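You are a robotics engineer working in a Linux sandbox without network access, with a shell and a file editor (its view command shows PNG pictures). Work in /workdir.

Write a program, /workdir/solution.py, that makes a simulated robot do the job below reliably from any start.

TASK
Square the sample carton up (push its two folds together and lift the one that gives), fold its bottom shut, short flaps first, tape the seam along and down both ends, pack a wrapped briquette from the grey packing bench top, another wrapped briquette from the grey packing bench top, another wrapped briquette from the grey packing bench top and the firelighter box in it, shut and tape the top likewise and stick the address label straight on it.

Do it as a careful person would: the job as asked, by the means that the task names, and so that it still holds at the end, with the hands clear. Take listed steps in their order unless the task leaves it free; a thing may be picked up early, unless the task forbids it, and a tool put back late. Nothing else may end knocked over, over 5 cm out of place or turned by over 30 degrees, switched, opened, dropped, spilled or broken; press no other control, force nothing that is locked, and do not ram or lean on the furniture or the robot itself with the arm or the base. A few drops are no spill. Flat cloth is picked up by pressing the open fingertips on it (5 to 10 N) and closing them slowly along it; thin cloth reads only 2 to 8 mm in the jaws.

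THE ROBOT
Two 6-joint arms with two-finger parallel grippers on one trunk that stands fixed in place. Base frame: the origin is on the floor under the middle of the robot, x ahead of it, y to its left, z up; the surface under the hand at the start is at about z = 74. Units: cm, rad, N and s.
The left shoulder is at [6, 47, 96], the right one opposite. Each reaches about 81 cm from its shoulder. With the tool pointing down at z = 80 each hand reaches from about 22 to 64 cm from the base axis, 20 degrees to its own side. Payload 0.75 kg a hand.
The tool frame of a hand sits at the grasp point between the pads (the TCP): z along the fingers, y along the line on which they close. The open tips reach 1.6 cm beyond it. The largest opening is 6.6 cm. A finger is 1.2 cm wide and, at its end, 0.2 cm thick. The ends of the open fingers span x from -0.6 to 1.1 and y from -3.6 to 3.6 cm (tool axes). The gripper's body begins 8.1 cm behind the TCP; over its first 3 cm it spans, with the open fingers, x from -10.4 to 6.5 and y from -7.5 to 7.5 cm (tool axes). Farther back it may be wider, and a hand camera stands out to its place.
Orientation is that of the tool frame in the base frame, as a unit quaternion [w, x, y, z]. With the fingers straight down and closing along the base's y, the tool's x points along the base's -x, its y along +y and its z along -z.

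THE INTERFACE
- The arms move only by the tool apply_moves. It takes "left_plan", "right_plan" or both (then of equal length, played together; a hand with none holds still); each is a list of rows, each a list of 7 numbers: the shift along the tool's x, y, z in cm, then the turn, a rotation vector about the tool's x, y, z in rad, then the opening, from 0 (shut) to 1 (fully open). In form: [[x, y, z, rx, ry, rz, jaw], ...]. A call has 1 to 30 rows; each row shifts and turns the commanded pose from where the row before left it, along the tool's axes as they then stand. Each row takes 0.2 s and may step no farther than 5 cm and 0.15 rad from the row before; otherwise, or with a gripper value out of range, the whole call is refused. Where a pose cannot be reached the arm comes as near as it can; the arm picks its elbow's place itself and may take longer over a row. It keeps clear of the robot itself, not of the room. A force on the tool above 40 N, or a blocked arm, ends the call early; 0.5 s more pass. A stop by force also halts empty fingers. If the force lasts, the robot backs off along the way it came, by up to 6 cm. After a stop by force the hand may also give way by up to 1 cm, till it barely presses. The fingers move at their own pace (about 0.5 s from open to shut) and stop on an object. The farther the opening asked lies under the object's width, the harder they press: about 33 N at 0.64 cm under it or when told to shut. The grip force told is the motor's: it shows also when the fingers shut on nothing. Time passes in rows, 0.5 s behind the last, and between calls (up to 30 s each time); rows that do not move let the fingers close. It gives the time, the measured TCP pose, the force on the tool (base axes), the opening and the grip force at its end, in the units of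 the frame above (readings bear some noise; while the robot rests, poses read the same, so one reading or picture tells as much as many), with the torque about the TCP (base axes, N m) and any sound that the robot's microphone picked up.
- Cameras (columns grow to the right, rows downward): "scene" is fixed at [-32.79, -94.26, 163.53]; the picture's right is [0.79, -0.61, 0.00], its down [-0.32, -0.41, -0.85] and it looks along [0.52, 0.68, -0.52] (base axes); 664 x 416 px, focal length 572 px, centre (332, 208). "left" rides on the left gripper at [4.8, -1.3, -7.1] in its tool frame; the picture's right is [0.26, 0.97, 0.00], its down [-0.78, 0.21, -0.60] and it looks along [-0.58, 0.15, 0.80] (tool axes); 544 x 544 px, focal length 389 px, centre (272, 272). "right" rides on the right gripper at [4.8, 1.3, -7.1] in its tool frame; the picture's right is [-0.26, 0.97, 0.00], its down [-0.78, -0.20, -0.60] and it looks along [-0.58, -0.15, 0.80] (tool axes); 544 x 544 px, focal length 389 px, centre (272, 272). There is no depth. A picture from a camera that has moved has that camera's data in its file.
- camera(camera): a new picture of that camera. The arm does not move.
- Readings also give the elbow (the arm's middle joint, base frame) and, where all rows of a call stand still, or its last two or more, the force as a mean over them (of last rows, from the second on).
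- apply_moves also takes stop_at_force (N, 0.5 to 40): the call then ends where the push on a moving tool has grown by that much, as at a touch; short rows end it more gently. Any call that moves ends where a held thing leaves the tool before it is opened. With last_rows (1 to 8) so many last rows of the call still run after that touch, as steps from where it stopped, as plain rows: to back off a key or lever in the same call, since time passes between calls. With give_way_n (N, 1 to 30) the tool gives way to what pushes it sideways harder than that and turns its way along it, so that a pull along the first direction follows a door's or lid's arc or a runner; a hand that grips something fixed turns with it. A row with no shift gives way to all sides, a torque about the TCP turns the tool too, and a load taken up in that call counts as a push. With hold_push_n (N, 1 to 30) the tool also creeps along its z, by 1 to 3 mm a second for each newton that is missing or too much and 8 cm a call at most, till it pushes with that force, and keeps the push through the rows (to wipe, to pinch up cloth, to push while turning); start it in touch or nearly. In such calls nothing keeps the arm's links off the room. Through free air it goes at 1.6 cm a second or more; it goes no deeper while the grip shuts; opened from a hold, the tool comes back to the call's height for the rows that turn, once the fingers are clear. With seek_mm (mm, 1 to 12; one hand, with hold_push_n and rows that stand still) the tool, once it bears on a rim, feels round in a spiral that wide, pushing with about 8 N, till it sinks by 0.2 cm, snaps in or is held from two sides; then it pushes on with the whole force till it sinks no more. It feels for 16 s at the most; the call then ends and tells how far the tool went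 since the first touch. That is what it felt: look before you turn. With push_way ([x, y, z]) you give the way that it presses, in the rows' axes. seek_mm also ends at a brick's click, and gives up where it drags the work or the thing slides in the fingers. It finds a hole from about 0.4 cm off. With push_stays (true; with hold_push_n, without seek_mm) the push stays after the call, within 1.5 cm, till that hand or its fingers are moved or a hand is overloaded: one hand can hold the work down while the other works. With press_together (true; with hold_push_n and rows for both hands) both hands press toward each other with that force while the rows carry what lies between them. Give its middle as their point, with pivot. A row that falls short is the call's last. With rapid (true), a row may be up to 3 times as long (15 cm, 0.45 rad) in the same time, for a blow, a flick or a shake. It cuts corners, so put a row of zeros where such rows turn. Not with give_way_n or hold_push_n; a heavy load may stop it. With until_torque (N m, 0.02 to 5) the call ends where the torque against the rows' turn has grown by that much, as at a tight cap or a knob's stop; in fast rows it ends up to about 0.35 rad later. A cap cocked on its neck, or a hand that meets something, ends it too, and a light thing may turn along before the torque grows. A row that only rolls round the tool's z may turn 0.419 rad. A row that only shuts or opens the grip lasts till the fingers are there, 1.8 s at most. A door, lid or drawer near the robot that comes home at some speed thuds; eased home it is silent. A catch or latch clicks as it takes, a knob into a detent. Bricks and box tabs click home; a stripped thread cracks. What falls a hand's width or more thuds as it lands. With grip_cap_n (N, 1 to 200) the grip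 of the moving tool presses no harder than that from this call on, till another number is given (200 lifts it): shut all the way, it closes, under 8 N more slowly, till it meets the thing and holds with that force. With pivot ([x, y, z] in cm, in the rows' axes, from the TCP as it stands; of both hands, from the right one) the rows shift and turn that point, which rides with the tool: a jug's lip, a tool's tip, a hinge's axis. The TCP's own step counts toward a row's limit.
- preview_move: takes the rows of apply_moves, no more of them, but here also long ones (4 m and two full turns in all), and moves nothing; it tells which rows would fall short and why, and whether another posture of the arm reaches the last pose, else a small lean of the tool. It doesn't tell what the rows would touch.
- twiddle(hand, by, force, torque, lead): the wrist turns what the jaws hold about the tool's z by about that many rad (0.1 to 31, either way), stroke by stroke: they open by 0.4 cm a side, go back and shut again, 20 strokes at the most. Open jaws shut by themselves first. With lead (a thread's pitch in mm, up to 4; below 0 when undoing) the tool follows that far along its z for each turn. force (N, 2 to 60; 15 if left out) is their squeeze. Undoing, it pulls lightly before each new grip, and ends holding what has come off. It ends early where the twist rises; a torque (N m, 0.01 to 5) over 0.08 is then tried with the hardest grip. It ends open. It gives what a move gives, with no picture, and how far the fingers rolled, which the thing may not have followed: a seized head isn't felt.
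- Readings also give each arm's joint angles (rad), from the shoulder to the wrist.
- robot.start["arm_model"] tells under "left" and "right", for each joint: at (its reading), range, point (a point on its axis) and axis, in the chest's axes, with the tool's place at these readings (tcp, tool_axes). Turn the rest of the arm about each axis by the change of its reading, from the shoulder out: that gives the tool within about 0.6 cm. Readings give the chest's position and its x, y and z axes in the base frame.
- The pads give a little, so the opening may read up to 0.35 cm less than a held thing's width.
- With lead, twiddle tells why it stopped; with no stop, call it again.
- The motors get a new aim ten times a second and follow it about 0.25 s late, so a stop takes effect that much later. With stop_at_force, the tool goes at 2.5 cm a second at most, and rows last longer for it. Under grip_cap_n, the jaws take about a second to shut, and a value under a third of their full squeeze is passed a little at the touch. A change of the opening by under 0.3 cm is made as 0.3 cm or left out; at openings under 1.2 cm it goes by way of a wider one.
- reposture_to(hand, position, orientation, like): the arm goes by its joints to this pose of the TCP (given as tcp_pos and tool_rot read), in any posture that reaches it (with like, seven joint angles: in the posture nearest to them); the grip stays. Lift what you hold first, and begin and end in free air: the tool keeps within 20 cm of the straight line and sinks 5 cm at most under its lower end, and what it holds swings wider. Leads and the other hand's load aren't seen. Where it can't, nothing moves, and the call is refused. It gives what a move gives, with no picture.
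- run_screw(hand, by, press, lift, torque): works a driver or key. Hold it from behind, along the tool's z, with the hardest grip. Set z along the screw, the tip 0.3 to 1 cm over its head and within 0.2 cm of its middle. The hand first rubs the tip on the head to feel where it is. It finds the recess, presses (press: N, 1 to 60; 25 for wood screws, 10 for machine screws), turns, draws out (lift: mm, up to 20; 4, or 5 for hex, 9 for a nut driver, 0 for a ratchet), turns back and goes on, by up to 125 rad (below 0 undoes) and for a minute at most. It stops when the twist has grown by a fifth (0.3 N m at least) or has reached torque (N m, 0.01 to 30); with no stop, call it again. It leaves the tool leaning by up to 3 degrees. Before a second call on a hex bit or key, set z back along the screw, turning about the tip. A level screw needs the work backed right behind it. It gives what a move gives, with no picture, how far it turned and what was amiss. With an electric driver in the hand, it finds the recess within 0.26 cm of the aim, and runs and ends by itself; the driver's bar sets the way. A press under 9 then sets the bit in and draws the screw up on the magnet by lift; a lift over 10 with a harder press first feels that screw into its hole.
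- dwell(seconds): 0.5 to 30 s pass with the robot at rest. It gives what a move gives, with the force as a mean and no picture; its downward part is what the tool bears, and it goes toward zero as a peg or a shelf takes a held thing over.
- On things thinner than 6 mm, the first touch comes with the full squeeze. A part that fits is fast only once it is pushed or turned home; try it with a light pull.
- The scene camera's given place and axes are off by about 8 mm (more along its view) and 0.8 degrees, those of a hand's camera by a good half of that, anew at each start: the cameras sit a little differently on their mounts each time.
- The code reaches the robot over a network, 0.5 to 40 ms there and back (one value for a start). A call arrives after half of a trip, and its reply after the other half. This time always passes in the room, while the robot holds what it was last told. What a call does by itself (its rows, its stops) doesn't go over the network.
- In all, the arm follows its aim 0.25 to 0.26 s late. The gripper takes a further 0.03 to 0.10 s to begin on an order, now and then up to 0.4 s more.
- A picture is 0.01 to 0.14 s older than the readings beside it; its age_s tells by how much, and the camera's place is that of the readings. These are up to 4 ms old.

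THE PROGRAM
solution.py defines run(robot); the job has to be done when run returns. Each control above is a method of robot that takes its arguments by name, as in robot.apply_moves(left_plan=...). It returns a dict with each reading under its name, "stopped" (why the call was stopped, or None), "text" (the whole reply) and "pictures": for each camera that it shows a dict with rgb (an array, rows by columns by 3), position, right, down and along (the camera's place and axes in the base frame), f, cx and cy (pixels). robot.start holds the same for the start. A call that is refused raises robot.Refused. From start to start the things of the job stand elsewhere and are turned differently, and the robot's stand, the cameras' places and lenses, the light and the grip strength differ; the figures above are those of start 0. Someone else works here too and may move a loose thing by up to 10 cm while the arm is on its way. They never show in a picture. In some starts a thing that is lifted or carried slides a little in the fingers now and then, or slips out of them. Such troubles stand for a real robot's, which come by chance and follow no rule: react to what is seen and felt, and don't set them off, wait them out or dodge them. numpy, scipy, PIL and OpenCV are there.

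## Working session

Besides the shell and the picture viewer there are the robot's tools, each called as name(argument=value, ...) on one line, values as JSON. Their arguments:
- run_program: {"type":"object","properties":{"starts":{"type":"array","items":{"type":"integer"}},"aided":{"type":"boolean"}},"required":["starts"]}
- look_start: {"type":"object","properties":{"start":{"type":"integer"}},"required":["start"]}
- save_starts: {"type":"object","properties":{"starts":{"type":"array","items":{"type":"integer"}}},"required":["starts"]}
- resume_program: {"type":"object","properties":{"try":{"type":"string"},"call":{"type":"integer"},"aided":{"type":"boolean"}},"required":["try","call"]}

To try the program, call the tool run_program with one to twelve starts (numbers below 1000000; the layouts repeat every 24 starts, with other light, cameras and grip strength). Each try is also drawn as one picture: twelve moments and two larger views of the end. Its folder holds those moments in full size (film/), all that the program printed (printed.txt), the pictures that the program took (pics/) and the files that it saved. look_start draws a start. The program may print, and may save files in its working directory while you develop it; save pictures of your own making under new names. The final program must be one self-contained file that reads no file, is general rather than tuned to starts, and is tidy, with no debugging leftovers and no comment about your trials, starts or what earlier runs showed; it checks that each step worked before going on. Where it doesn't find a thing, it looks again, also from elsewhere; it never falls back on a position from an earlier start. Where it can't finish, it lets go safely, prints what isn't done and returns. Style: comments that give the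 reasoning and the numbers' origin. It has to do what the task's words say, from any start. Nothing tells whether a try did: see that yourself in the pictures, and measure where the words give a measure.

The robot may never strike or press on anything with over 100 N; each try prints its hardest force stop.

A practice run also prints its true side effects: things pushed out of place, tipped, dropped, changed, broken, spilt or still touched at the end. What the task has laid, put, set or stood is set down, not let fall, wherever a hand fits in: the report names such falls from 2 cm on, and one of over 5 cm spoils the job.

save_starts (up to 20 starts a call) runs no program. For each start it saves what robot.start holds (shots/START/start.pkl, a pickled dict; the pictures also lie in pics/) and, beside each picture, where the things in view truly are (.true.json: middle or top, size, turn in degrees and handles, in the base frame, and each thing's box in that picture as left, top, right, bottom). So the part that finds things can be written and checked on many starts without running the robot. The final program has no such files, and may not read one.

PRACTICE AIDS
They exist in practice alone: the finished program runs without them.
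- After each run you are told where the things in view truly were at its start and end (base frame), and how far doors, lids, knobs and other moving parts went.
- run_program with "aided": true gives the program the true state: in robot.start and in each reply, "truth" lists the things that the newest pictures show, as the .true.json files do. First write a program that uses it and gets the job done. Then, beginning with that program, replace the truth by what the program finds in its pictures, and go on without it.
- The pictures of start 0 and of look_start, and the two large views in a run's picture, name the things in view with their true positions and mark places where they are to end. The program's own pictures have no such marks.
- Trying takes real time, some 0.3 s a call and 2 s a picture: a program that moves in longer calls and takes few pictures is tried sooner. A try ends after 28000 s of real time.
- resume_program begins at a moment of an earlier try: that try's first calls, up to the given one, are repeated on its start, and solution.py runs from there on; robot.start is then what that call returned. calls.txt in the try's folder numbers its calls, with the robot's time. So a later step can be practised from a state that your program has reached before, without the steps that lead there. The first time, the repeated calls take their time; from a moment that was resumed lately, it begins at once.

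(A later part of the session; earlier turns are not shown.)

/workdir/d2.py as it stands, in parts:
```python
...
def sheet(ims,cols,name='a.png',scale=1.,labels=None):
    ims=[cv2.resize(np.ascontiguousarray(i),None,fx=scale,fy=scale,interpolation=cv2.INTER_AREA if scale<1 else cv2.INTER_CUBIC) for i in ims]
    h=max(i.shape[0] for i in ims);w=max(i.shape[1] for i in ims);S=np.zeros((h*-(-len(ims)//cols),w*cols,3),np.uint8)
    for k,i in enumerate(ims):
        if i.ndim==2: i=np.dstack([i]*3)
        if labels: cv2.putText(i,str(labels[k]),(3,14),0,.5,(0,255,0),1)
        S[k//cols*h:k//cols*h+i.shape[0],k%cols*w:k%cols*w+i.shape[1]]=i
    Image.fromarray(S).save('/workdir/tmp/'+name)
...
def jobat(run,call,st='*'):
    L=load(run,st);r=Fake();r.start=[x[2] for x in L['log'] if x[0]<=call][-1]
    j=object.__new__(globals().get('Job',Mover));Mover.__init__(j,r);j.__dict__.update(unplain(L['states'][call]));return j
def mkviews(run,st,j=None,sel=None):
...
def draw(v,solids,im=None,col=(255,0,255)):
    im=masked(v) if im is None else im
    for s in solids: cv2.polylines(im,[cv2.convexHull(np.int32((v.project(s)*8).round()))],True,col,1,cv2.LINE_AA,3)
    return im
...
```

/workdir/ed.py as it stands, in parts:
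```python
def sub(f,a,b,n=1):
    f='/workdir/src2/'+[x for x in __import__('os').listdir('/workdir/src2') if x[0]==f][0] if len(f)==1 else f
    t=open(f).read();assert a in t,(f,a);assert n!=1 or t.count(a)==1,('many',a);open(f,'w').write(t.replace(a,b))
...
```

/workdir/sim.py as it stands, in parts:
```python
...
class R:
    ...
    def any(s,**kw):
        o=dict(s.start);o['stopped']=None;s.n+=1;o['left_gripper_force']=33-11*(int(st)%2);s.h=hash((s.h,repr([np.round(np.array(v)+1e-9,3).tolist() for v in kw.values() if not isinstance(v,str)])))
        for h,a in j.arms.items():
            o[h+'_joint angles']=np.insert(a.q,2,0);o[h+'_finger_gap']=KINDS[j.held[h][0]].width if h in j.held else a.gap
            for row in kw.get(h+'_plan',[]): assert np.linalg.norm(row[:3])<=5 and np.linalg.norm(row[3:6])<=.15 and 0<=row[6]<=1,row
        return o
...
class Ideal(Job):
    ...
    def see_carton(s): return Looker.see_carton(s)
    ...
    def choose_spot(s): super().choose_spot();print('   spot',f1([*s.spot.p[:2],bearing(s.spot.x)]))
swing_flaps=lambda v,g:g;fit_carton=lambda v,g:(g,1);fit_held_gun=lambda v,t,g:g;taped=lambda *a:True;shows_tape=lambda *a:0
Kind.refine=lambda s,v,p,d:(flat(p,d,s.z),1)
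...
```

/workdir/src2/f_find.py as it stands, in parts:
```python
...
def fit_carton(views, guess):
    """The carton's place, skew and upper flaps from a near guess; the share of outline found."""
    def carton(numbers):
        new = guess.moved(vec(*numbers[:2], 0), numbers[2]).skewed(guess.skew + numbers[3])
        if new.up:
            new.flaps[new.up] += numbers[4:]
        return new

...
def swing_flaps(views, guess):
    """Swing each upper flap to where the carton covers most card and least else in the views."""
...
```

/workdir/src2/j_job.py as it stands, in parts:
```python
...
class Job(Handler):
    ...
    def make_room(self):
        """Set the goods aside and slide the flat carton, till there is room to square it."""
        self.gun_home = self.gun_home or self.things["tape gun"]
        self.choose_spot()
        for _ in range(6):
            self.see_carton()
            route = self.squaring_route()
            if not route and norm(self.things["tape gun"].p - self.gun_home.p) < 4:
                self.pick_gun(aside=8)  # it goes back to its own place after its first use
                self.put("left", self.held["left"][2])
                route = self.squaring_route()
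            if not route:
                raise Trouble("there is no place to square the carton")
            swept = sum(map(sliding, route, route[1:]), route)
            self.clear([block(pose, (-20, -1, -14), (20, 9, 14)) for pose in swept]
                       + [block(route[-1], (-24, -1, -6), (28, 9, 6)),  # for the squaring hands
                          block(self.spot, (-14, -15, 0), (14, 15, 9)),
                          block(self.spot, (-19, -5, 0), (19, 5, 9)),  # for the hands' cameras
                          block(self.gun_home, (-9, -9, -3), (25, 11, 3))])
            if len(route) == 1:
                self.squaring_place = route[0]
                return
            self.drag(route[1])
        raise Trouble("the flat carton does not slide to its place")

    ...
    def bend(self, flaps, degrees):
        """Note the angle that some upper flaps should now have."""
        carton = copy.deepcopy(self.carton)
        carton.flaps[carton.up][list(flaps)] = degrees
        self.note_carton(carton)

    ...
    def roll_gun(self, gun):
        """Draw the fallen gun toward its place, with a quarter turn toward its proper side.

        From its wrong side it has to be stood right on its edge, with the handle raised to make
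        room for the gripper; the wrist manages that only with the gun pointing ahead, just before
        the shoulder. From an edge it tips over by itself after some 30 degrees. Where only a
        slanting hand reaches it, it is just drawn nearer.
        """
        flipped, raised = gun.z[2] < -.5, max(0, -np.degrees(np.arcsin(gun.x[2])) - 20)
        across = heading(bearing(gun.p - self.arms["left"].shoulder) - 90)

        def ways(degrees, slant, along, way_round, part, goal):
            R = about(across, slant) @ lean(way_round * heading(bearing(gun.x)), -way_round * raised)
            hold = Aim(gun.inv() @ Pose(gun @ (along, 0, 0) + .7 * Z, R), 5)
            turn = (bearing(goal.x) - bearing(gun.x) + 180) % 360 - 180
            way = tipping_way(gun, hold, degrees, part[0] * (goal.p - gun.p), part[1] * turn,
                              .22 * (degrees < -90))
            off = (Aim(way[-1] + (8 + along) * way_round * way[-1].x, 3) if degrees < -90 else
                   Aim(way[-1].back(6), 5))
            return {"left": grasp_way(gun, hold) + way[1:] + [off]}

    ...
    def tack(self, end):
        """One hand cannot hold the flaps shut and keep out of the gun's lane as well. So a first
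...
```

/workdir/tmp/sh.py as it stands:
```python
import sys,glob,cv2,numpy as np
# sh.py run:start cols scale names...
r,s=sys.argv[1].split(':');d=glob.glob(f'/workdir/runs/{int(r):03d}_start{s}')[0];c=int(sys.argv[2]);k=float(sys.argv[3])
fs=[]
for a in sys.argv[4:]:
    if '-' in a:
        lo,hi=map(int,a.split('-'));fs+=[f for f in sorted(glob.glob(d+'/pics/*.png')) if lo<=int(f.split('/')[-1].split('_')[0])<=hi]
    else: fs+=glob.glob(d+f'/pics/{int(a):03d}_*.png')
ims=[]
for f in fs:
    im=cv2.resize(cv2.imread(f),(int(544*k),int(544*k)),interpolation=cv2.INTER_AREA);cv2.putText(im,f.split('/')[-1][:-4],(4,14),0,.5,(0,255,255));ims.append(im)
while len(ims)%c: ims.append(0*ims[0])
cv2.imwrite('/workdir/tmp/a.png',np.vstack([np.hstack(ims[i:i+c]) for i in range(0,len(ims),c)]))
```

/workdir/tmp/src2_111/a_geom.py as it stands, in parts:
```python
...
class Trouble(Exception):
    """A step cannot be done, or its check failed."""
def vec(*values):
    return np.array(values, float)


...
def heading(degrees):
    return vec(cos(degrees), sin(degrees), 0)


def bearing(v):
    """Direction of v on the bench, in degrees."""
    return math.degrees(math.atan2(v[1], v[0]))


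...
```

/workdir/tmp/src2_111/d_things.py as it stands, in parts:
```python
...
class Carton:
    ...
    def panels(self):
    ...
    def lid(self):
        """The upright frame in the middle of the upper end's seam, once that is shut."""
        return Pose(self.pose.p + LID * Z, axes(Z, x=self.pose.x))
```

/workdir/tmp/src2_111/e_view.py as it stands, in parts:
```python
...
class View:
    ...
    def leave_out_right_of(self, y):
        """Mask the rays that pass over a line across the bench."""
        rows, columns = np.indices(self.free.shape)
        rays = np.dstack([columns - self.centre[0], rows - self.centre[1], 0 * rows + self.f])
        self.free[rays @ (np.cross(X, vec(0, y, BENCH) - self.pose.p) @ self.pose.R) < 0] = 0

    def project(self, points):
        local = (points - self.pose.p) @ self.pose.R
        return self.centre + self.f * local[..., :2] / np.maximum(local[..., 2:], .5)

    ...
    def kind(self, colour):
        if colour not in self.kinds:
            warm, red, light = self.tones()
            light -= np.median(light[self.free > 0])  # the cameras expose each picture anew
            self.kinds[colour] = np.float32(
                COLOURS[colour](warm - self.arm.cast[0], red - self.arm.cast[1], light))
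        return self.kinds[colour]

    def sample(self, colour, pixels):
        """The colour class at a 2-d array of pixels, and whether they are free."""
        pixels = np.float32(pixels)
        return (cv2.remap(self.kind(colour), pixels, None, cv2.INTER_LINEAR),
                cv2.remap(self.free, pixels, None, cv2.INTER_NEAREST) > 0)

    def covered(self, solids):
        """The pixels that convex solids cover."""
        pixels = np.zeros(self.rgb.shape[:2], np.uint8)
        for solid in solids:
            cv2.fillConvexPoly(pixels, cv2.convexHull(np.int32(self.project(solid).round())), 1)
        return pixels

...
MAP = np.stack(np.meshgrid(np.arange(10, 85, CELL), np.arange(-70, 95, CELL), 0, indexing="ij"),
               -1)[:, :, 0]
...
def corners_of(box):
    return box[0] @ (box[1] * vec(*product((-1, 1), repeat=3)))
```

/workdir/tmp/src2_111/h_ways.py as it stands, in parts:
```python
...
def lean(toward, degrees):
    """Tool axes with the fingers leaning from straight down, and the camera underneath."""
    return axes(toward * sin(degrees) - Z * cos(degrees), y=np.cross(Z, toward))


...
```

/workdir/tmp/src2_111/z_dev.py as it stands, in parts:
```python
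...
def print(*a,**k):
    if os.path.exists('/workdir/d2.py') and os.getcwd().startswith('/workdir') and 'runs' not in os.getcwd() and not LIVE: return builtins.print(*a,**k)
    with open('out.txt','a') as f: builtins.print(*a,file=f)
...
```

```bash
cd /workdir; cat > tmp/q2.py <<'E'
exec(open('/workdir/d2.py').read())
j=jobat(113,91,232);V=mkviews(113,232,j)[-2:]
for v in V: v.leave_out_right_of(MAP[j.usable,1].min())
c=copy.deepcopy(j.carton);print(c.up,c.flaps)
s=swing_flaps(V,c);print(s.flaps);f=fit_carton(V,s);print(f[0].flaps,f[1])
worths=[v.free*((v.kind("card")>.25)-3.0*(v.kind("pale")>.75)) for v in V]
for i in (0,2):
    o=''
    for d in range(30,91,6):
        c.flaps[c.up][:]=90;c.flaps[c.up][i]=d;so=[corners_of(b) for b in c.panels()]
        o+=f' {d}:%d'%sum(e[v.covered(so)>0].sum() for v,e in zip(V,worths))
    print(i,o)
c.flaps[c.up][:]=90
sheet([draw(v,[corners_of(b) for b in c.panels()]) for v in V]+[np.uint8(np.clip(128+120*w,0,255)) for w in worths],4,scale=.6)
E
./py tmp/q2.py
```

```text
-1 {-1: array([90., 90., 90., 90.]), 1: array([0., 0., 0., 0.])}
{-1: array([90., 90., 90., 90.]), 1: array([0., 0., 0., 0.])}
{-1: array([90., 90., 90., 90.]), 1: array([0., 0., 0., 0.])} 0.6325878594249201
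0  30:90708 36:96616 42:99072 48:99334 54:99889 60:99219 66:98659 72:98850 78:99086 84:99304 90:99279
2  30:85126 36:89970 42:95378 48:97997 54:99318 60:99319 66:98771 72:98618 78:98966 84:99403 90:99279
```

View /workdir/tmp/a.png

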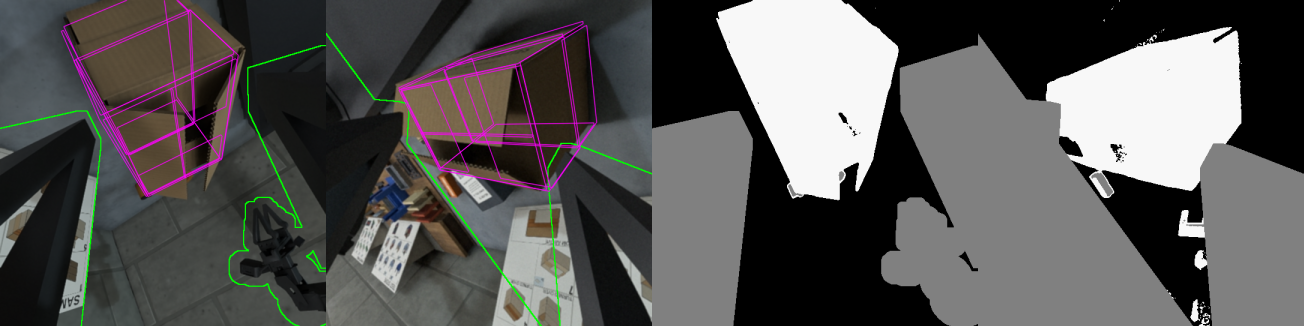

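```bash
cd /workdir; grep -n "def taped" -B2 -A22 src2/f_find.py; python3 tmp/sh.py 111:232 6 .4 225-285; ls -d runs/0[89]*/ runs/10*/ | while read d; do [ -f $d/log.pkl ] && grep -l "== 6 tape" $d/out.txt 2>/dev/null; done | sed 's/runs.//;s/.out.txt//;s/_start/:/' | tr -d / | tr '\n' ' '
```

```text
234-
235-
236:def taped(views, lid):
237-    """Whether tape lies over the whole seam, and from its ends at least 3.5 cm down the walls.
238-
239-    Its gloss can wash out its colour, so it is only asked to differ from the card beside it.
240-    """
241-    faces = [(Z, np.outer(np.linspace(-10, 10, 20), X))]
242-    faces += [(side * X, side * (LENGTH / 2 + BOARD) * X - np.outer(np.linspace(1.2, 3.5, 6), Z))
243-              for side in (-1, 1)]
244-    across = vec(-.9, -.3, .3, .9, -6, -5, 5, 6)[:, None, None] * Y
245-    for normal, line in faces:
246-        points, found = lid @ (line + across), np.zeros(len(line), bool)
247-        for view in views:
248-            warmth, free = view.sample("warmth", view.project(points))
249-            if unit(view.pose.p - points[0, 0]) @ lid.R @ normal > .15 and free[4:].any():
250-                card = np.median(warmth[4:][free[4:]])
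251-                found |= free[:4].all(0) & (abs(warmth[:4].mean(0) - card) > .12)
252-        if found.mean() < .8:
253-            return False
254-    return True
255-
256-
257-def away_from(boxes, distance, z=BENCH + 1):
258-    """The cells of the map that are at least so far from the boxes."""
081:100 081:103 081:104 081:110 081:116 081:117 081:96 081:97 081:99 089:101 091:120 091:127 091:129 091:135 091:141 093:120 097:144 097:145 097:146 097:149 097:151 097:153 097:154 097:156 097:159 097:161 097:163 097:165 099:172 099:174 099:176 099:179 099:181 099:182 099:184 099:186 099:188 099:190 099:191 105:192 105:198 105:201 105:204 105:205 105:206 105:207 105:208 105:210 105:211 105:213 
```

resume_program(try="111_start232", call=262, aided=true)

```text
start 232: the program ran to its end; ended at 689 s after 55 calls; force stops 0; side effects: none; picture: runs/114_start232/film.png
truly, at the start (base frame, cm): wrapped briquette middle [28.4, -19.0, 75.9], turned 4.0 degrees; sample carton inside top [34.0, 32.7, 81.8], turned -93.0 degrees; wrapped briquette middle [30.9, -7.5, 75.9], turned 29.0 degrees; wrapped briquette middle [27.3, 0.9, 75.9], turned 0.0 degrees; firelighter box middle [50.9, -24.2, 75.5], turned -6.0 degrees; address label middle [48.4, -1.9, 81.5], turned -75.0 degrees; sample carton left top flap middle [47.1, 35.5, 74.8], turned to 0.0 degrees (shut 90.0, open 0.0); sample carton left wall middle [38.7, 36.0, 74.8], turned to 2.0 degrees (shut 90.0, open 0.0); sample carton front top flap middle [47.3, 31.9, 74.2], turned to 0.0 degrees (shut 90.0, open 0.0); label feeder middle [50.9, -1.2, 77.7], turned -75.0 degrees; sample carton left bottom flap middle [30.2, 36.5, 74.8], turned to 0.0 degrees (shut 90.0, open 0.0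); sample carton back top flap middle [46.4, 17.0, 75.1], turned to 0.0 degrees (shut 90.0, open 0.0); sample carton front bottom flap middle [29.6, 33.0, 74.2], turned to 0.0 degrees (shut 90.0, open 0.0); sample carton back wall middle [37.6, 17.5, 75.1], turned to 178.0 degrees (shut 90.0, open 0.0); sample carton right wall middle [37.4, 14.0, 74.4], turned to 2.0 degrees (shut 90.0, open 0.0); sample carton right top flap middle [45.8, 13.5, 74.4], turned to -0.0 degrees (shut 90.0, open 0.0)
truly, at the end (base frame, cm): sample carton middle [25.3, 19.8, 86.6], turned -110.0 degrees; wrapped briquette middle [39.9, -14.4, 75.9], turned -30.0 degrees; sample carton inside top [32.5, 17.1, 91.1], turned -110.0 degrees; wrapped briquette middle [30.9, -7.5, 75.9], turned 29.0 degrees; firelighter box middle [50.9, -24.2, 75.5], turned -6.0 degrees; address label middle [48.4, -1.9, 81.5], turned -75.0 degrees; wrapped briquette middle [28.4, -19.0, 75.9], turned 4.0 degrees; sample carton right bottom flap middle [30.0, 10.0, 90.9], turned to 96.8 degrees (shut 90.0, open 0.0); sample carton right wall middle [28.6, 6.4, 86.6], turned to 88.7 degrees (shut 90.0, open 0.0); sample carton back bottom flap middle [36.0, 15.4, 91.7], turned to 90.6 degrees (shut 90.0, open 0.0); sample carton front bottom flap middle [28.9, 18.4, 91.7], turned to 90.6 degrees (shut 90.0, open 0.0); sample carton back wall middle [39.6, 14.1, 86.6], turned to 91.3 degrees (shut 90.0, open 0.0); sample carton left bottom flap middle [35.0, 23.9, 90.8], turned to 97.3 degrees (shut 90.0, open 0.0); sample carton left wall middle [36.4, 27.4, 86.6], turned to 88.7 degrees (shut 90.0, open 0.0); sample carton right top flap middle [28.6, 6.4, 78.2], turned to 0.0 degrees (shut 90.0, open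 0.0); sample carton back top flap middle [39.6, 14.1, 77.8], turned to 0.9 degrees (shut 90.0, open 0.0)
truly, parts that move: sample carton left top flap turns from 90 (shut) to 0 (open) degrees: 0 at the start, 0 to 0 on the way, -0 at the end; sample carton left wall turns from 90 (shut) to 0 (open) degrees: 2 at the start, 2 to 88.7 on the way, 88.7 at the end; sample carton front top flap turns from 90 (shut) to 0 (open) degrees: 0 at the start, 0 to 0.7 on the way, 0.7 at the end; sample carton left bottom flap turns from 90 (shut) to 0 (open) degrees: 0 at the start, 0 to 97.3 on the way, 97.3 at the end; sample carton back top flap turns from 90 (shut) to 0 (open) degrees: 0 at the start, 0 to 1.3 on the way, 0.9 at the end; sample carton front bottom flap turns from 90 (shut) to 0 (open) degrees: 0 at the start, 0 to 90.6 on the way, 90.6 at the end; sample carton back wall turns from 90 (shut) to 0 (open) degrees: 178 at the start, 91.3 to 178 on the way, 91.3 at the end; sample carton right wall turns from 90 (shut) to 0 (open) degrees: 2 at the start, 2 to 88.7 on the way, 88.7 at the end
```

```bash
cd /workdir; cat runs/114_start232/out.txt runs/114_start232/printed.txt;  python3 tmp/sh.py 114:232 6 .4 0-999; grep -A14 "== 5 " runs/105_start204/out.txt | cut -c1-150
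```

```text
#74 reposture left [ 0.    0.01  0.    0.01 -0.    0.    0.  ]
#75 reposture right [ 0.    0.02  0.    0.01 -0.    0.    0.  ]
# 87 seek ('[39.3 34.4 91.5]', '[0.2 0.6 -0.8]', '[-0.9 0.4 0.0]') None None None
   roll it [3, -1, (1, 1), <<run_path>.Pose object at 0x7f1c9baffb60>] 1.7  l/19:
# 101 seek ('[32.9 62.2 76.9]', '[1.0 -0.1 0.0]', '[0.0 0.0 1.0]') None None None
   grasp the tape gun [0] 3.9  l/4:
  #104 tape gun [33.0 62.2 -4.3] 
  #107 tape gun [32.9 62.2 -4.4] 
   grasp the tape gun [0] 3.9  l/4:
   swing the tape gun round [array([0., 0., 0.]), -1] 0.6  l/19: wrist 0.6;
   grasp the tape gun [0] 3.0  l/4:
   swing the tape gun round [array([0., 0., 0.]), -1] 0.7  l/20: wrist 0.7;
  #122 tape gun [33.4 57.3 6.9] 
  #128 carton [33.0 16.9 69.0] 88 [90 90 90 90] sh 0.83 err [0.5 -0.0 0.0 -0.6] true 89 [91 97 91 97]
== 5 tack the bottom shut @219 t=499.2
  #225 carton [36.3 19.7 61.9] 88 [53 87 55 85] sh 0.80 err [-0.1 0.4 0.0 0.1] true 87 [53 96 53 97]
  #228 tape gun [31.4 46.7 22.3] err [-0.4 0.3 0.3]
#235 l [ 44.7  42.8 119.9] d [ 0.5  0.4 -2.3] r8.3 F [ 1.  0. -7.] g 2.16  {'left hand out of reach, approached as far as the arm can': "row 30 (row 3
#236 reposture left [-0.01  0.05  0.    0.02  0.59  0.07 -0.82]
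   in hand [0.7 0.8 -0.5] [-0.0 0.3 2.5]
#245 l [ 37.4  22.9 110.8] d [-0.1 -0.1 -0.6] r0.8 F [-0. -1.  4.] g 2.16  {'heard': 'rip'}
#246 l [ 41.1  29.8 110.7] d [-0.2  0.2  0.2] r0.8 F [-2. -1.  2.] g 2.16  {'heard': 'rip, rip'}
#247 l [ 49.2  45.  103.3] d [-0.1  0.2 -0.1] r1.3 F [-3. -2. -3.] g 2.16  {'heard': 'rip'}
#248 l [49.4 45.4 97.8] d [-0.1  0.3 -0.3] r0.7 F [ 6.  5. -6.] g 2.16  {'heard': 'rip'}
#249 l [49.5 45.6 96.7] d [-0.2  0.1 -0.1] r0.3 F [ 2.  4. -2.] g 2.16  {'heard': 'rip'}
#250 l [49.5 45.6 94.8] d [-0.2  0.1 -0.1] r0.3 F [ 1.  6. -1.] g 2.16  {'heard': 'rip'}
#256 l [ 45.7  38.3 103. ] d [ 0.2  0.4 -0.2] r1.0 F [ 7.  4. -5.] g 2.21  {'heard': 'snap'}
  #262 carton [36.1 19.8 62.2] 88 [90 87 90 85] sh 0.86 err [-0.2 0.4 0.0 0.2] true 87 [90 96 90 97]
== 6 tape the bottom @262 t=587.8
```

View /workdir/tmp/a.png

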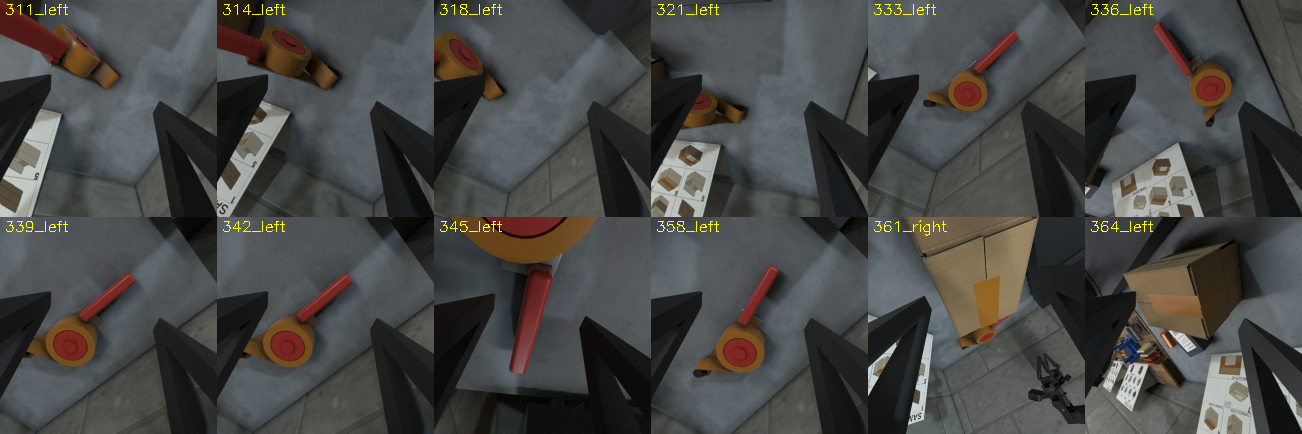

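```bash
cd /workdir; cat > tmp/q2.py <<'E'
exec(open('/workdir/d2.py').read())
import functools
load=functools.lru_cache(1)(load)
def sc(v,lid):
    line=np.outer(np.linspace(3,9,8),X);across=vec(-1.5,-.8,.8,1.5,-6,-5,5,6)[:,None,None]*Y
    w,f=v.sample("warmth",v.project(lid@(line+across)))
    if not f.all(): return 'hid%.1f'%f.mean()
    d=w[:4]-np.median(w[4:]);return '%.2f'%np.percentile(d,25)
P=[];N=[]
for a in sys.argv[1:]:
    r,s=a.split(':');t=open(f'runs/{r}_start{s}/out.txt').read()
    for m in re.finditer(r'== \d+ tack.*?\n(.*?)== ',t,re.S):
        n=[int(x) for x in re.findall(r'#(\d+) carton',m.group(1))]
        if len(n)<2: continue
        for k,L in((n[0],N),(n[-1],P)):
            j=jobat(r,k,s);V=[v for v in mkviews(r,s,j,lambda p:k-4<=p['n']<=k and p['cam']=='right')]
            if V: L.append(sc(V[0],j.carton.lid)+(f'({a}#{k})' if L is P and not sc(V[0],j.carton.lid)>'0.3' else ''))
print('neg',sorted(N));print('pos',sorted(P))
E
(./py tmp/q2.py 097:144 097:145 097:146 097:149 097:151 097:153 097:154 097:156 097:159 097:161 097:163 097:165 099:172 099:174 099:176 099:179 > tmp/o0 2>&1 & ./py tmp/q2.py 099:181 099:182 099:184 099:186 099:188 099:190 099:191 105:192 105:198 105:201 105:204 105:205 105:206 105:207 105:208 105:210 105:211 105:213 > tmp/o1 2>&1; wait); cat tmp/o0 tmp/o1 | tr -d "',"
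```

```text
neg [-0.03 -0.03 -0.04 -0.05 -0.07 -0.08 -0.10 -0.11 -0.11 -0.12 0.01 0.01 0.04 0.05 0.05 0.06 0.06 0.07 0.07 0.07 0.07 0.07 0.08 0.08 0.10 0.11 hid0.5 hid1.0 hid1.0 hid1.0]
pos [0.96 0.96 0.96 0.97 0.97 0.97 0.97 0.97 0.97 0.97 0.98 0.98 0.98 0.98 0.98 0.98 0.98 0.98 0.99 0.99 0.99 0.99 0.99 0.99 0.99 1.00 1.00 1.00 hid1.0 hid1.0]
neg [-0.01 -0.04 -0.08 -0.11 -0.11 -0.14 0.01 0.01 0.02 0.03 0.03 0.03 0.04 0.04 0.04 0.05 0.05 0.05 0.06 0.06 0.06 0.06 0.06 0.06 0.07 0.07 0.07 0.07 0.07 0.08 0.09 0.09 0.09 0.10]
pos [0.94 0.95 0.95 0.95 0.95 0.96 0.97 0.97 0.97 0.97 0.97 0.97 0.98 0.98 0.98 0.98 0.98 0.99 0.99 0.99 0.99 0.99 0.99 0.99 0.99 0.99 1.00 1.00 1.00 1.00 1.00 1.00 1.01 1.01]
```

```bash
cd /workdir; cat > tmp/e1.py <<'E'
from ed import *
sub('f','''def taped(views, lid):
''','''def tacked(views, lid):
    """Whether tape lies on both flaps along the seam's far half. The outline would hardly tell."""
    points = lid @ vec(*product(range(3, 10), (-1.5, -.8, .8, 1.5), [0]))[None]
    return any(np.multiply(*view.sample("orange", view.project(points))).mean() > .5
               for view in views)


def taped(views, lid):
''')
sub('j','''        self.see_carton()
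        if min(self.carton.flaps[end][::2]) < 80:
            raise Trouble("the tape does not hold the flaps")''','''        if not tacked(self.see_carton(), self.carton.lid):
            self.bend((0, 2), 52)
            raise Trouble("the tape does not hold the flaps")''')
sub('j','''        flipped, raised = gun.z[2] < -.5, max(0, -np.degrees(np.arcsin(gun.x[2])) - 20)
''','''        flipped = gun.z[2] < -.5
        dip = min(np.degrees(np.arcsin(gun.x[2])) + 20, 0)  # the hand leans with a raised handle
''')
sub('j','''lean(way_round * heading(bearing(gun.x)), -way_round * raised)''','''lean(way_round * heading(bearing(gun.x)), way_round * dip)''')
E
PYTHONPATH=. python3 tmp/e1.py
python3 - <<'E'
t=open('/workdir/tmp/q2.py').read()
a=t.index("    line=");b=t.index("P=[]")
t=t[:a]+'''    points = lid @ vec(*product(range(3, 10), (-1.5, -.8, .8, 1.5), [0]))[None]
    x=np.multiply(*v.sample("orange", v.project(points))).mean();assert (x>.5)==tacked([v],lid);return '%.2f'%x
'''+t[b:]
open('/workdir/tmp/q2.py','w').write(t)
E
(./py tmp/q2.py 097:144 097:145 097:146 097:149 097:151 097:153 097:154 097:156 097:159 097:161 097:163 097:165 099:172 099:174 099:176 099:179 091:120 091:127 091:129 091:135 091:141 > tmp/o0 2>&1 & ./py tmp/q2.py 099:181 099:182 099:184 099:186 099:188 099:190 099:191 105:192 105:198 105:201 105:204 105:205 105:206 105:207 105:208 105:210 105:211 105:213 > tmp/o1 2>&1; wait); cat tmp/o0 tmp/o1 | tr -d "',"
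sed -i 's/taped=lambda \*a:True;/taped=tacked=lambda *a:True;/' sim.py; ./py sim.py 24 | tail -3
for f in src2/[a-j]*.py; do awk -v f=${f:5:1} 'length>100{print f":"NR": "$0}' $f; done; python3 tmp/same.py | tail -1; sed -n 400,480p src2/j_job.py; python3 mk.py final
```

```text
neg [0.00 0.00 0.00 0.00 0.00 0.00 0.00 0.00 0.00 0.00 0.00 0.00 0.00 0.00 0.00 0.00 0.00 0.00 0.00 0.00 0.00 0.00 0.00 0.00 0.00 0.00 0.00 0.00 0.00 0.00 0.00 0.00 0.00 0.00 0.00 0.00 0.00 0.00]
pos [1.00 1.00 1.00 1.00 1.00 1.00 1.00 1.00 1.00 1.00 1.00 1.00 1.00 1.00 1.00 1.00 1.00 1.00 1.00 1.00 1.00 1.00 1.00 1.00 1.00 1.00 1.00 1.00 1.00 1.00 1.00 1.00 1.00 1.00 1.00 1.00 1.00 1.00]
neg [0.00 0.00 0.00 0.00 0.00 0.00 0.00 0.00 0.00 0.00 0.00 0.00 0.00 0.00 0.00 0.00 0.00 0.00 0.00 0.00 0.00 0.00 0.00 0.00 0.00 0.00 0.00 0.00 0.00 0.00 0.00 0.00 0.00 0.00]
pos [1.00 1.00 1.00 1.00 1.00 1.00 1.00 1.00 1.00 1.00 1.00 1.00 1.00 1.00 1.00 1.00 1.00 1.00 1.00 1.00 1.00 1.00 1.00 1.00 1.00 1.00 1.00 1.00 1.00 1.00 1.00 1.00 1.00 1.00]
  #623 LABEL [0.0 3.0 0.0]
END 629 134.7
END hash 490182
local fit_carton {'k'}
    def gun_hold(self, pose):
        """The hold on the gun, off by the few degrees that keep the wrist's roll from its ends."""
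        turn, = self.choose("grasp the tape gun", [(0,), (4,), (-4,), (8,), (-8,)],
                            lambda turn: {"left": grasp_way(pose, twisted(GUN_HOLD, turn))},
                            .8, ignore=("tape gun",), touch=("bench",))
        return twisted(GUN_HOLD, turn)

    def roll_gun(self, gun):
        """Draw the fallen gun toward its place, with a quarter turn toward its proper side.

        From its wrong side it has to be stood right on its edge, with the handle raised to make
        room for the gripper; the wrist manages that only with the gun pointing ahead, just before
        the shoulder. From an edge it tips over by itself after some 30 degrees. Where only a
        slanting hand reaches it, it is just drawn nearer.
        """
        flipped = gun.z[2] < -.5
        dip = min(np.degrees(np.arcsin(gun.x[2])) + 20, 0)  # the hand leans with a raised handle
        across = heading(bearing(gun.p - self.arms["left"].shoulder) - 90)

        def ways(degrees, slant, along, way_round, part, goal):
            R = about(across, slant) @ lean(way_round * heading(bearing(gun.x)), way_round * dip)
            hold = Aim(gun.inv() @ Pose(gun @ (along, 0, 0) + .7 * Z, R), 5)
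            turn = (bearing(goal.x) - bearing(gun.x) + 180) % 360 - 180
            way = tipping_way(gun, hold, degrees, part[0] * (goal.p - gun.p), part[1] * turn,
                              .22 * (degrees < -90))
            off = (Aim(way[-1] + (8 + along) * way_round * way[-1].x, 3) if degrees < -90 else
                   Aim(way[-1].back(6), 5))
            return {"left": grasp_way(gun, hold) + way[1:] + [off]}

        parts = (1, 1), (.5, .5), (.8, 0), (.2, .2)  # of the way home, and of the turn
        homes = [self.gun_home + aside * Y for aside in (0, -4, 4, 8)]
        ahead = [flat(p, degrees, TAPE_GUN.z)
                 for degrees, *p in product((0, -15, 15), (38, 34, 30, 42), (46, 43, 49, 40))]
        spine, boxes = np.outer(range(-5, 23, 3), X), self.boxes("tape gun")
        ahead = [goal for goal in ahead if box_distance(goal @ spine, boxes).min() > 3.5]
        options = [*product((3, 0, -3), (-1, 1), parts, homes),
                   *product((3, 0, -3), (-1, 1), parts[:1], ahead)]
        for roll in ((-97 if flipped else -58 * round(gun.y[2]), 0), (0, 15), (0, 30), (0, 45)):
            with contextlib.suppress(Trouble):
                way = self.plan("roll it", options, partial(ways, *roll), .4, -.5,
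                                ignore=("tape gun",), touch=("bench",))["left"]
                break
        else:
            raise Trouble("the fallen tape gun is out of reach")
        self.begin({"left": way})
        self.go(rest=2, left=way[1])
        self.grip("left", 0)
        self.go(step=1, turn=.05, left=way[2:-1])
        self.grip("left", way[-1].gap)
        self.go(step=1, left=way[-1])
        self.note("tape gun", way[-2] @ way[1].pose.inv() @ gun)

    def seek_gun(self):
        """The gun's pose after a fall, or None. On its tape roll it may have run a long way."""
        last, views = self.things.get("tape gun", self.gun_home) @ (7, 0, 0), []
        round_carton = self.spot @ vec((14, -16, 0), (26, 4, 0), (-4, -20, 0))
        for p in (last, self.gun_home.p, *round_carton):
            views += [self.look("left", p, p + eye) for eye in ((-10, -8, 38), (-14, 8, 34))]
            merit, _, gun = max((kind.likeliest(views, self.free_cells("tape gun", 0))
                                 for kind in FALLEN_GUNS), key=lambda match: match[0])
            if merit > .8:
                return gun
        return None

    def see_gun(self):
        """Find the gun. If it has fallen, first roll it to where it can be taken up again."""
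        for _ in range(6 * self.gun_fell):
            gun = self.seek_gun()
            if not gun:
                break
            self.note("tape gun", gun)
            with contextlib.suppress(Trouble):
                self.gun_fell = not (gun.z[2] > .5 and self.gun_hold(gun))
            if not self.gun_fell:
                break
            self.roll_gun(gun)
        else:
            if self.gun_fell:
                raise Trouble("the fallen tape gun does not come to lie on its proper side")
        self.see("tape gun", "left")
```

```bash
cd /workdir; python3 tmp/same.py | tail -2; cp solution.py tmp/final_115.py; rm -rf tmp/src2_115; cp -r src2 tmp/src2_115; wc -l solution.py
```

```text
+            except (Trouble, self.robot.Refused, ValueError) as trouble:
unused ['run']
2586 solution.py
```

run_program(starts=[249,250,251,252,253,254,255,256,257,258,259,260])

```text
start 249: the program ran to its end; ended at 1718 s after 737 calls; force stops 0; side effects: none; picture: runs/115_start249/film.png
truly, at the start (base frame, cm): wrapped briquette middle [28.2, -12.6, 75.9], turned 0.0 degrees; sample carton inside top [22.6, 30.9, 81.8], turned -71.0 degrees; wrapped briquette middle [28.1, -23.2, 75.9], turned 48.0 degrees; wrapped briquette middle [34.5, 1.2, 75.9], turned -118.0 degrees; firelighter box middle [53.9, -10.3, 75.5], turned 106.0 degrees; address label middle [45.7, 3.7, 81.5], turned -70.0 degrees; sample carton front top flap middle [35.2, 35.2, 74.2], turned to 0.0 degrees (shut 90.0, open 0.0); sample carton back top flap middle [40.1, 21.1, 75.1], turned to 0.0 degrees (shut 90.0, open 0.0); sample carton left top flap middle [33.7, 38.4, 74.8], turned to 0.0 degrees (shut 90.0, open 0.0); label feeder middle [48.2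, 4.6, 77.7], turned -70.0 degrees; sample carton right top flap middle [40.9, 17.6, 74.4], turned to -0.0 degrees (shut 90.0, open 0.0); sample carton back wall middle [31.7, 18.2, 75.1], turned to 178.0 degrees (shut 90.0, open 0.0); sample carton left wall middle [25.6, 35.6, 74.8], turned to 2.0 degrees (shut 90.0, open 0.0); sample carton right wall middle [32.9, 14.8, 74.4], turned to 2.0 degrees (shut 90.0, open 0.0); sample carton front bottom flap middle [18.4, 29.4, 74.2], turned to 0.0 degrees (shut 90.0, open 0.0); sample carton left bottom flap middle [17.6, 32.8, 74.8], turned to 0.0 degrees (shut 90.0, open 0.0)
truly, at the end (base frame, cm): address label middle [31.1, 27.6, 84.5], turned -19.0 degrees; sample carton left top flap middle [36.6, 33.3, 83.9], turned to 89.9 degrees (shut 90.0, open 0.0); sample carton back top flap middle [30.5, 27.7, 84.3], turned to 90.1 degrees (shut 90.0, open 0.0); sample carton front top flap middle [37.8, 25.1, 84.3], turned to 90.2 degrees (shut 90.0, open 0.0); sample carton back wall middle [26.9, 28.9, 79.2], turned to 90.2 degrees (shut 90.0, open 0.0); sample carton right top flap middle [31.7, 19.4, 83.9], turned to 89.9 degrees (shut 90.0, open 0.0); grate middle [39.0, -43.2, 74.8], turned 0.0 degrees; narrow clay tile middle [51.9, -45.5, 79.0], turned -90.0 degrees; narrow clay tile middle [55.3, -45.5, 79.0], turned -90.0 degrees; ash pan middle [39.7, -58.0, 75.8], turned -90.0 degrees; wide clay tile middle [58.7, -45.5, 79.0], turned -90.0 degrees; red tape gun middle [35.8, 64.8, 76.9], turned -9.0 degrees; slotted block middle [57.0, -45.5, 75.3], turned -90.0 degrees; wide clay tile middle [62.1, -45.5, 79.0], turned -90.0 degrees
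truly, parts that move: sample carton front top flap turns from 90 (shut) to 0 (open) degrees: 0 at the start, -77 to 90.3 on the way, 90.2 at the end; sample carton back top flap turns from 90 (shut) to 0 (open) degrees: 0 at the start, -1.7 to 90.3 on the way, 90.1 at the end; sample carton left top flap turns from 90 (shut) to 0 (open) degrees: 0 at the start, 0 to 137.3 on the way, 89.9 at the end; sample carton right top flap turns from 90 (shut) to 0 (open) degrees: -0 at the start, -0 to 138.1 on the way, 89.9 at the end; sample carton back wall turns from 90 (shut) to 0 (open) degrees: 178 at the start, 45 to 178 on the way, 90.2 at the end; sample carton left wall turns from 90 (shut) to 0 (open) degrees: 2 at the start, 2 to 135 on the way, 89.8 at the end; sample carton right wall turns from 90 (shut) to 0 (open) degrees: 2 at the start, 2 to 135 on the way, 89.8 at the end; sample carton front bottom flap turns from 90 (shut) to 0 (open) degrees: 0 at the start, -1.5 to 90.9 on the way, 90 at the end
The carton is packed, taped and labelled.

start 250: the program ran to its end; ended at 1766 s after 741 calls; force stops 0; side effects: none; picture: runs/115_start250/film.png
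truly, at the start (base frame, cm): wrapped briquette middle [27.0, -18.9, 75.9], turned 2.0 degrees; sample carton inside top [30.0, 21.5, 81.8], turned -90.0 degrees; wrapped briquette middle [36.7, -29.3, 75.9], turned 75.0 degrees; wrapped briquette middle [27.0, -11.5, 75.9], turned 0.0 degrees; firelighter box middle [49.4, -29.5, 75.5], turned -29.0 degrees; address label middle [44.5, -14.5, 81.5], turned -90.0 degrees; label feeder middle [47.1, -14.5, 77.7], turned -90.0 degrees; sample carton back wall middle [34.5, 6.5, 75.1], turned to 178.0 degrees (shut 90.0, open 0.0); sample carton back bottom flap middle [25.6, 6.5, 75.1], turned to 0.0 degrees (shut 90.0, open 0.0); sample carton left wall middle [34.5, 25.0, 74.8], turned to 2.0 degrees (shut 90.0, open 0.0); sample carton back top flap middle [43.4, 6.5, 75.1], turned to 0.0 degrees (shut 90.0, open 0.0); sample carton front bottom flap middle [25.6, 21.5, 74.2], turned to 0.0 degrees (shut 90.0, open 0.0); sample carton left bottom flap middle [26.0, 25.0, 74.8], turned to 0.0 degrees (shut 90.0, open 0.0); sample carton front top flap middle [43.4, 21.5, 74.2], turned to 0.0 degrees (shut 90.0, open 0.0); sample carton left top flap middle [43.0, 25.0, 74.8], turned to 0.0 degrees (shut 90.0, open 0.0); narrow clay tile middle [51.9, -60.5, 79.0], turned -90.0 degrees
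truly, at the end (base frame, cm): sample carton middle [43.0, 17.3, 79.2], turned -116.0 degrees; address label middle [33.3, 21.7, 84.5], turned -26.0 degrees; sample carton left top flap middle [39.3, 27.3, 83.9], turned to 89.9 degrees (shut 90.0, open 0.0); sample carton back top flap middle [32.6, 22.3, 84.3], turned to 90.2 degrees (shut 90.0, open 0.0); sample carton left wall middle [40.9, 30.8, 79.2], turned to 90.0 degrees (shut 90.0, open 0.0); sample carton front top flap middle [39.6, 19.0, 84.3], turned to 90.2 degrees (shut 90.0, open 0.0); red tape gun middle [36.5, 47.2, 76.9], turned 10.0 degrees; sample carton back wall middle [29.2, 24.0, 79.2], turned to 90.0 degrees (shut 90.0, open 0.0); sample carton right top flap middle [33.0, 14.0, 83.9], turned to 89.9 degrees (shut 90.0, open 0.0); grate middle [39.0, -58.2, 74.8], turned 0.0 degrees; narrow clay tile middle [51.9, -60.5, 79.0], turned -90.0 degrees; sample carton right wall middle [31.3, 10.6, 79.2], turned to 90.0 degrees (shut 90.0, open 0.0); narrow clay tile middle [55.3, -60.5, 79.0], turned -90.0 degrees; label feeder middle [47.1, -14.5, 77.7], turned -90.0 degrees; wide clay tile middle [58.7, -60.5, 79.0], turned -90.0 degrees
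truly, parts that move: sample carton back wall turns from 90 (shut) to 0 (open) degrees: 178 at the start, 45 to 178 on the way, 90 at the end; sample carton back bottom flap turns from 90 (shut) to 0 (open) degrees: 0 at the start, 0 to 90.8 on the way, 90 at the end; sample carton left wall turns from 90 (shut) to 0 (open) degrees: 2 at the start, 2 to 135 on the way, 90 at the end; sample carton back top flap turns from 90 (shut) to 0 (open) degrees: 0 at the start, -1.9 to 90.3 on the way, 90.2 at the end; sample carton front bottom flap turns from 90 (shut) to 0 (open) degrees: 0 at the start, -0.9 to 90.8 on the way, 90 at the end; sample carton left bottom flap turns from 90 (shut) to 0 (open) degrees: 0 at the start, 0 to 172 on the way, 89.7 at the end; sample carton front top flap turns from 90 (shut) to 0 (open) degrees: 0 at the start, -77.3 to 90.3 on the way, 90.2 at the end; sample carton left top flap turns from 90 (shut) to 0 (open) degrees: 0 at the start, 0 to 134.5 on the way, 89.9 at the end
The carton is packed, taped and labelled.

start 251: the program ran to its end; ended at 1747 s after 728 calls; force stops 0; side effects: none; picture: runs/115_start251/film.png
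truly, at the start (base frame, cm): wrapped briquette middle [27.0, -1.5, 75.9], turned 0.0 degrees; sample carton inside top [30.0, 31.5, 81.8], turned -90.0 degrees; wrapped briquette middle [27.0, -8.9, 75.9], turned 2.0 degrees; wrapped briquette middle [44.6, -26.2, 75.9], turned 3.0 degrees; firelighter box middle [51.6, -16.1, 75.5], turned -2.0 degrees; address label middle [44.5, -4.5, 81.5], turned -90.0 degrees; sample carton left wall middle [34.5, 35.0, 74.8], turned to 2.0 degrees (shut 90.0, open 0.0); sample carton left top flap middle [43.0, 35.0, 74.8], turned to 0.0 degrees (shut 90.0, open 0.0); sample carton front top flap middle [43.4, 31.5, 74.2], turned to 0.0 degrees (shut 90.0, open 0.0); sample carton back wall middle [34.5, 16.5, 75.1], turned to 178.0 degrees (shut 90.0, open 0.0); sample carton back top flap middle [43.4, 16.5, 75.1], turned to 0.0 degrees (shut 90.0, open 0.0); sample carton left bottom flap middle [26.0, 35.0, 74.8], turned to 0.0 degrees (shut 90.0, open 0.0); sample carton front bottom flap middle [25.6, 31.5, 74.2], turned to 0.0 degrees (shut 90.0, open 0.0); sample carton right wall middle [34.5, 13.0, 74.4], turned to 2.0 degrees (shut 90.0, open 0.0); sample carton back bottom flap middle [25.6, 16.5, 75.1], turned to 0.0 degrees (shut 90.0, open 0.0); sample carton right top flap middle [43.0, 13.0, 74.4], turned to -0.0 degrees (shut 90.0, open 0.0)
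truly, at the end (base frame, cm): sample carton middle [43.0, 18.6, 79.2], turned -113.0 degrees; address label middle [32.9, 22.5, 84.5], turned -23.0 degrees; sample carton back top flap middle [32.4, 23.1, 84.3], turned to 90.0 degrees (shut 90.0, open 0.0); sample carton left wall middle [40.4, 31.9, 79.2], turned to 89.5 degrees (shut 90.0, open 0.0); sample carton front top flap middle [39.5, 20.1, 84.3], turned to 90.2 degrees (shut 90.0, open 0.0); sample carton back wall middle [28.9, 24.6, 79.2], turned to 90.5 degrees (shut 90.0, open 0.0); sample carton right top flap middle [33.0, 14.8, 83.9], turned to 89.9 degrees (shut 90.0, open 0.0); grate middle [39.0, -48.2, 74.8], turned 0.0 degrees; red tape gun middle [36.0, 56.5, 76.9], turned 5.0 degrees; narrow clay tile middle [51.9, -50.5, 79.0], turned -90.0 degrees; narrow clay tile middle [55.3, -50.5, 79.0], turned -90.0 degrees; wide clay tile middle [58.7, -50.5, 79.0], turned -90.0 degrees; sample carton right wall middle [31.5, 11.3, 79.2], turned to 89.5 degrees (shut 90.0, open 0.0); ash pan middle [39.8, -63.0, 75.8], turned -90.0 degrees; slotted block middle [57.0, -50.5, 75.3], turned -90.0 degrees; wide clay tile middle [62.1, -50.5, 79.0], turned -90.0 degrees
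truly, parts that move: sample carton left wall turns from 90 (shut) to 0 (open) degrees: 2 at the start, 2 to 135 on the way, 89.5 at the end; sample carton left top flap turns from 90 (shut) to 0 (open) degrees: 0 at the start, 0 to 136.2 on the way, 89.9 at the end; sample carton front top flap turns from 90 (shut) to 0 (open) degrees: 0 at the start, -74.6 to 90.3 on the way, 90.2 at the end; sample carton back wall turns from 90 (shut) to 0 (open) degrees: 178 at the start, 45 to 178 on the way, 90.5 at the end; sample carton back top flap turns from 90 (shut) to 0 (open) degrees: 0 at the start, -2.1 to 90.3 on the way, 90 at the end; sample carton left bottom flap turns from 90 (shut) to 0 (open) degrees: 0 at the start, 0 to 172 on the way, 89.7 at the end; sample carton front bottom flap turns from 90 (shut) to 0 (open) degrees: 0 at the start, -1.8 to 90.5 on the way, 90 at the end; sample carton right wall turns from 90 (shut) to 0 (open) degrees: 2 at the start, 2 to 135 on the way, 89.5 at the end
The carton is packed, taped and labelled.

start 252: the program ran to its end; ended at 1826 s after 803 calls; force stops 0; side effects: none; picture: runs/115_start252/film.png
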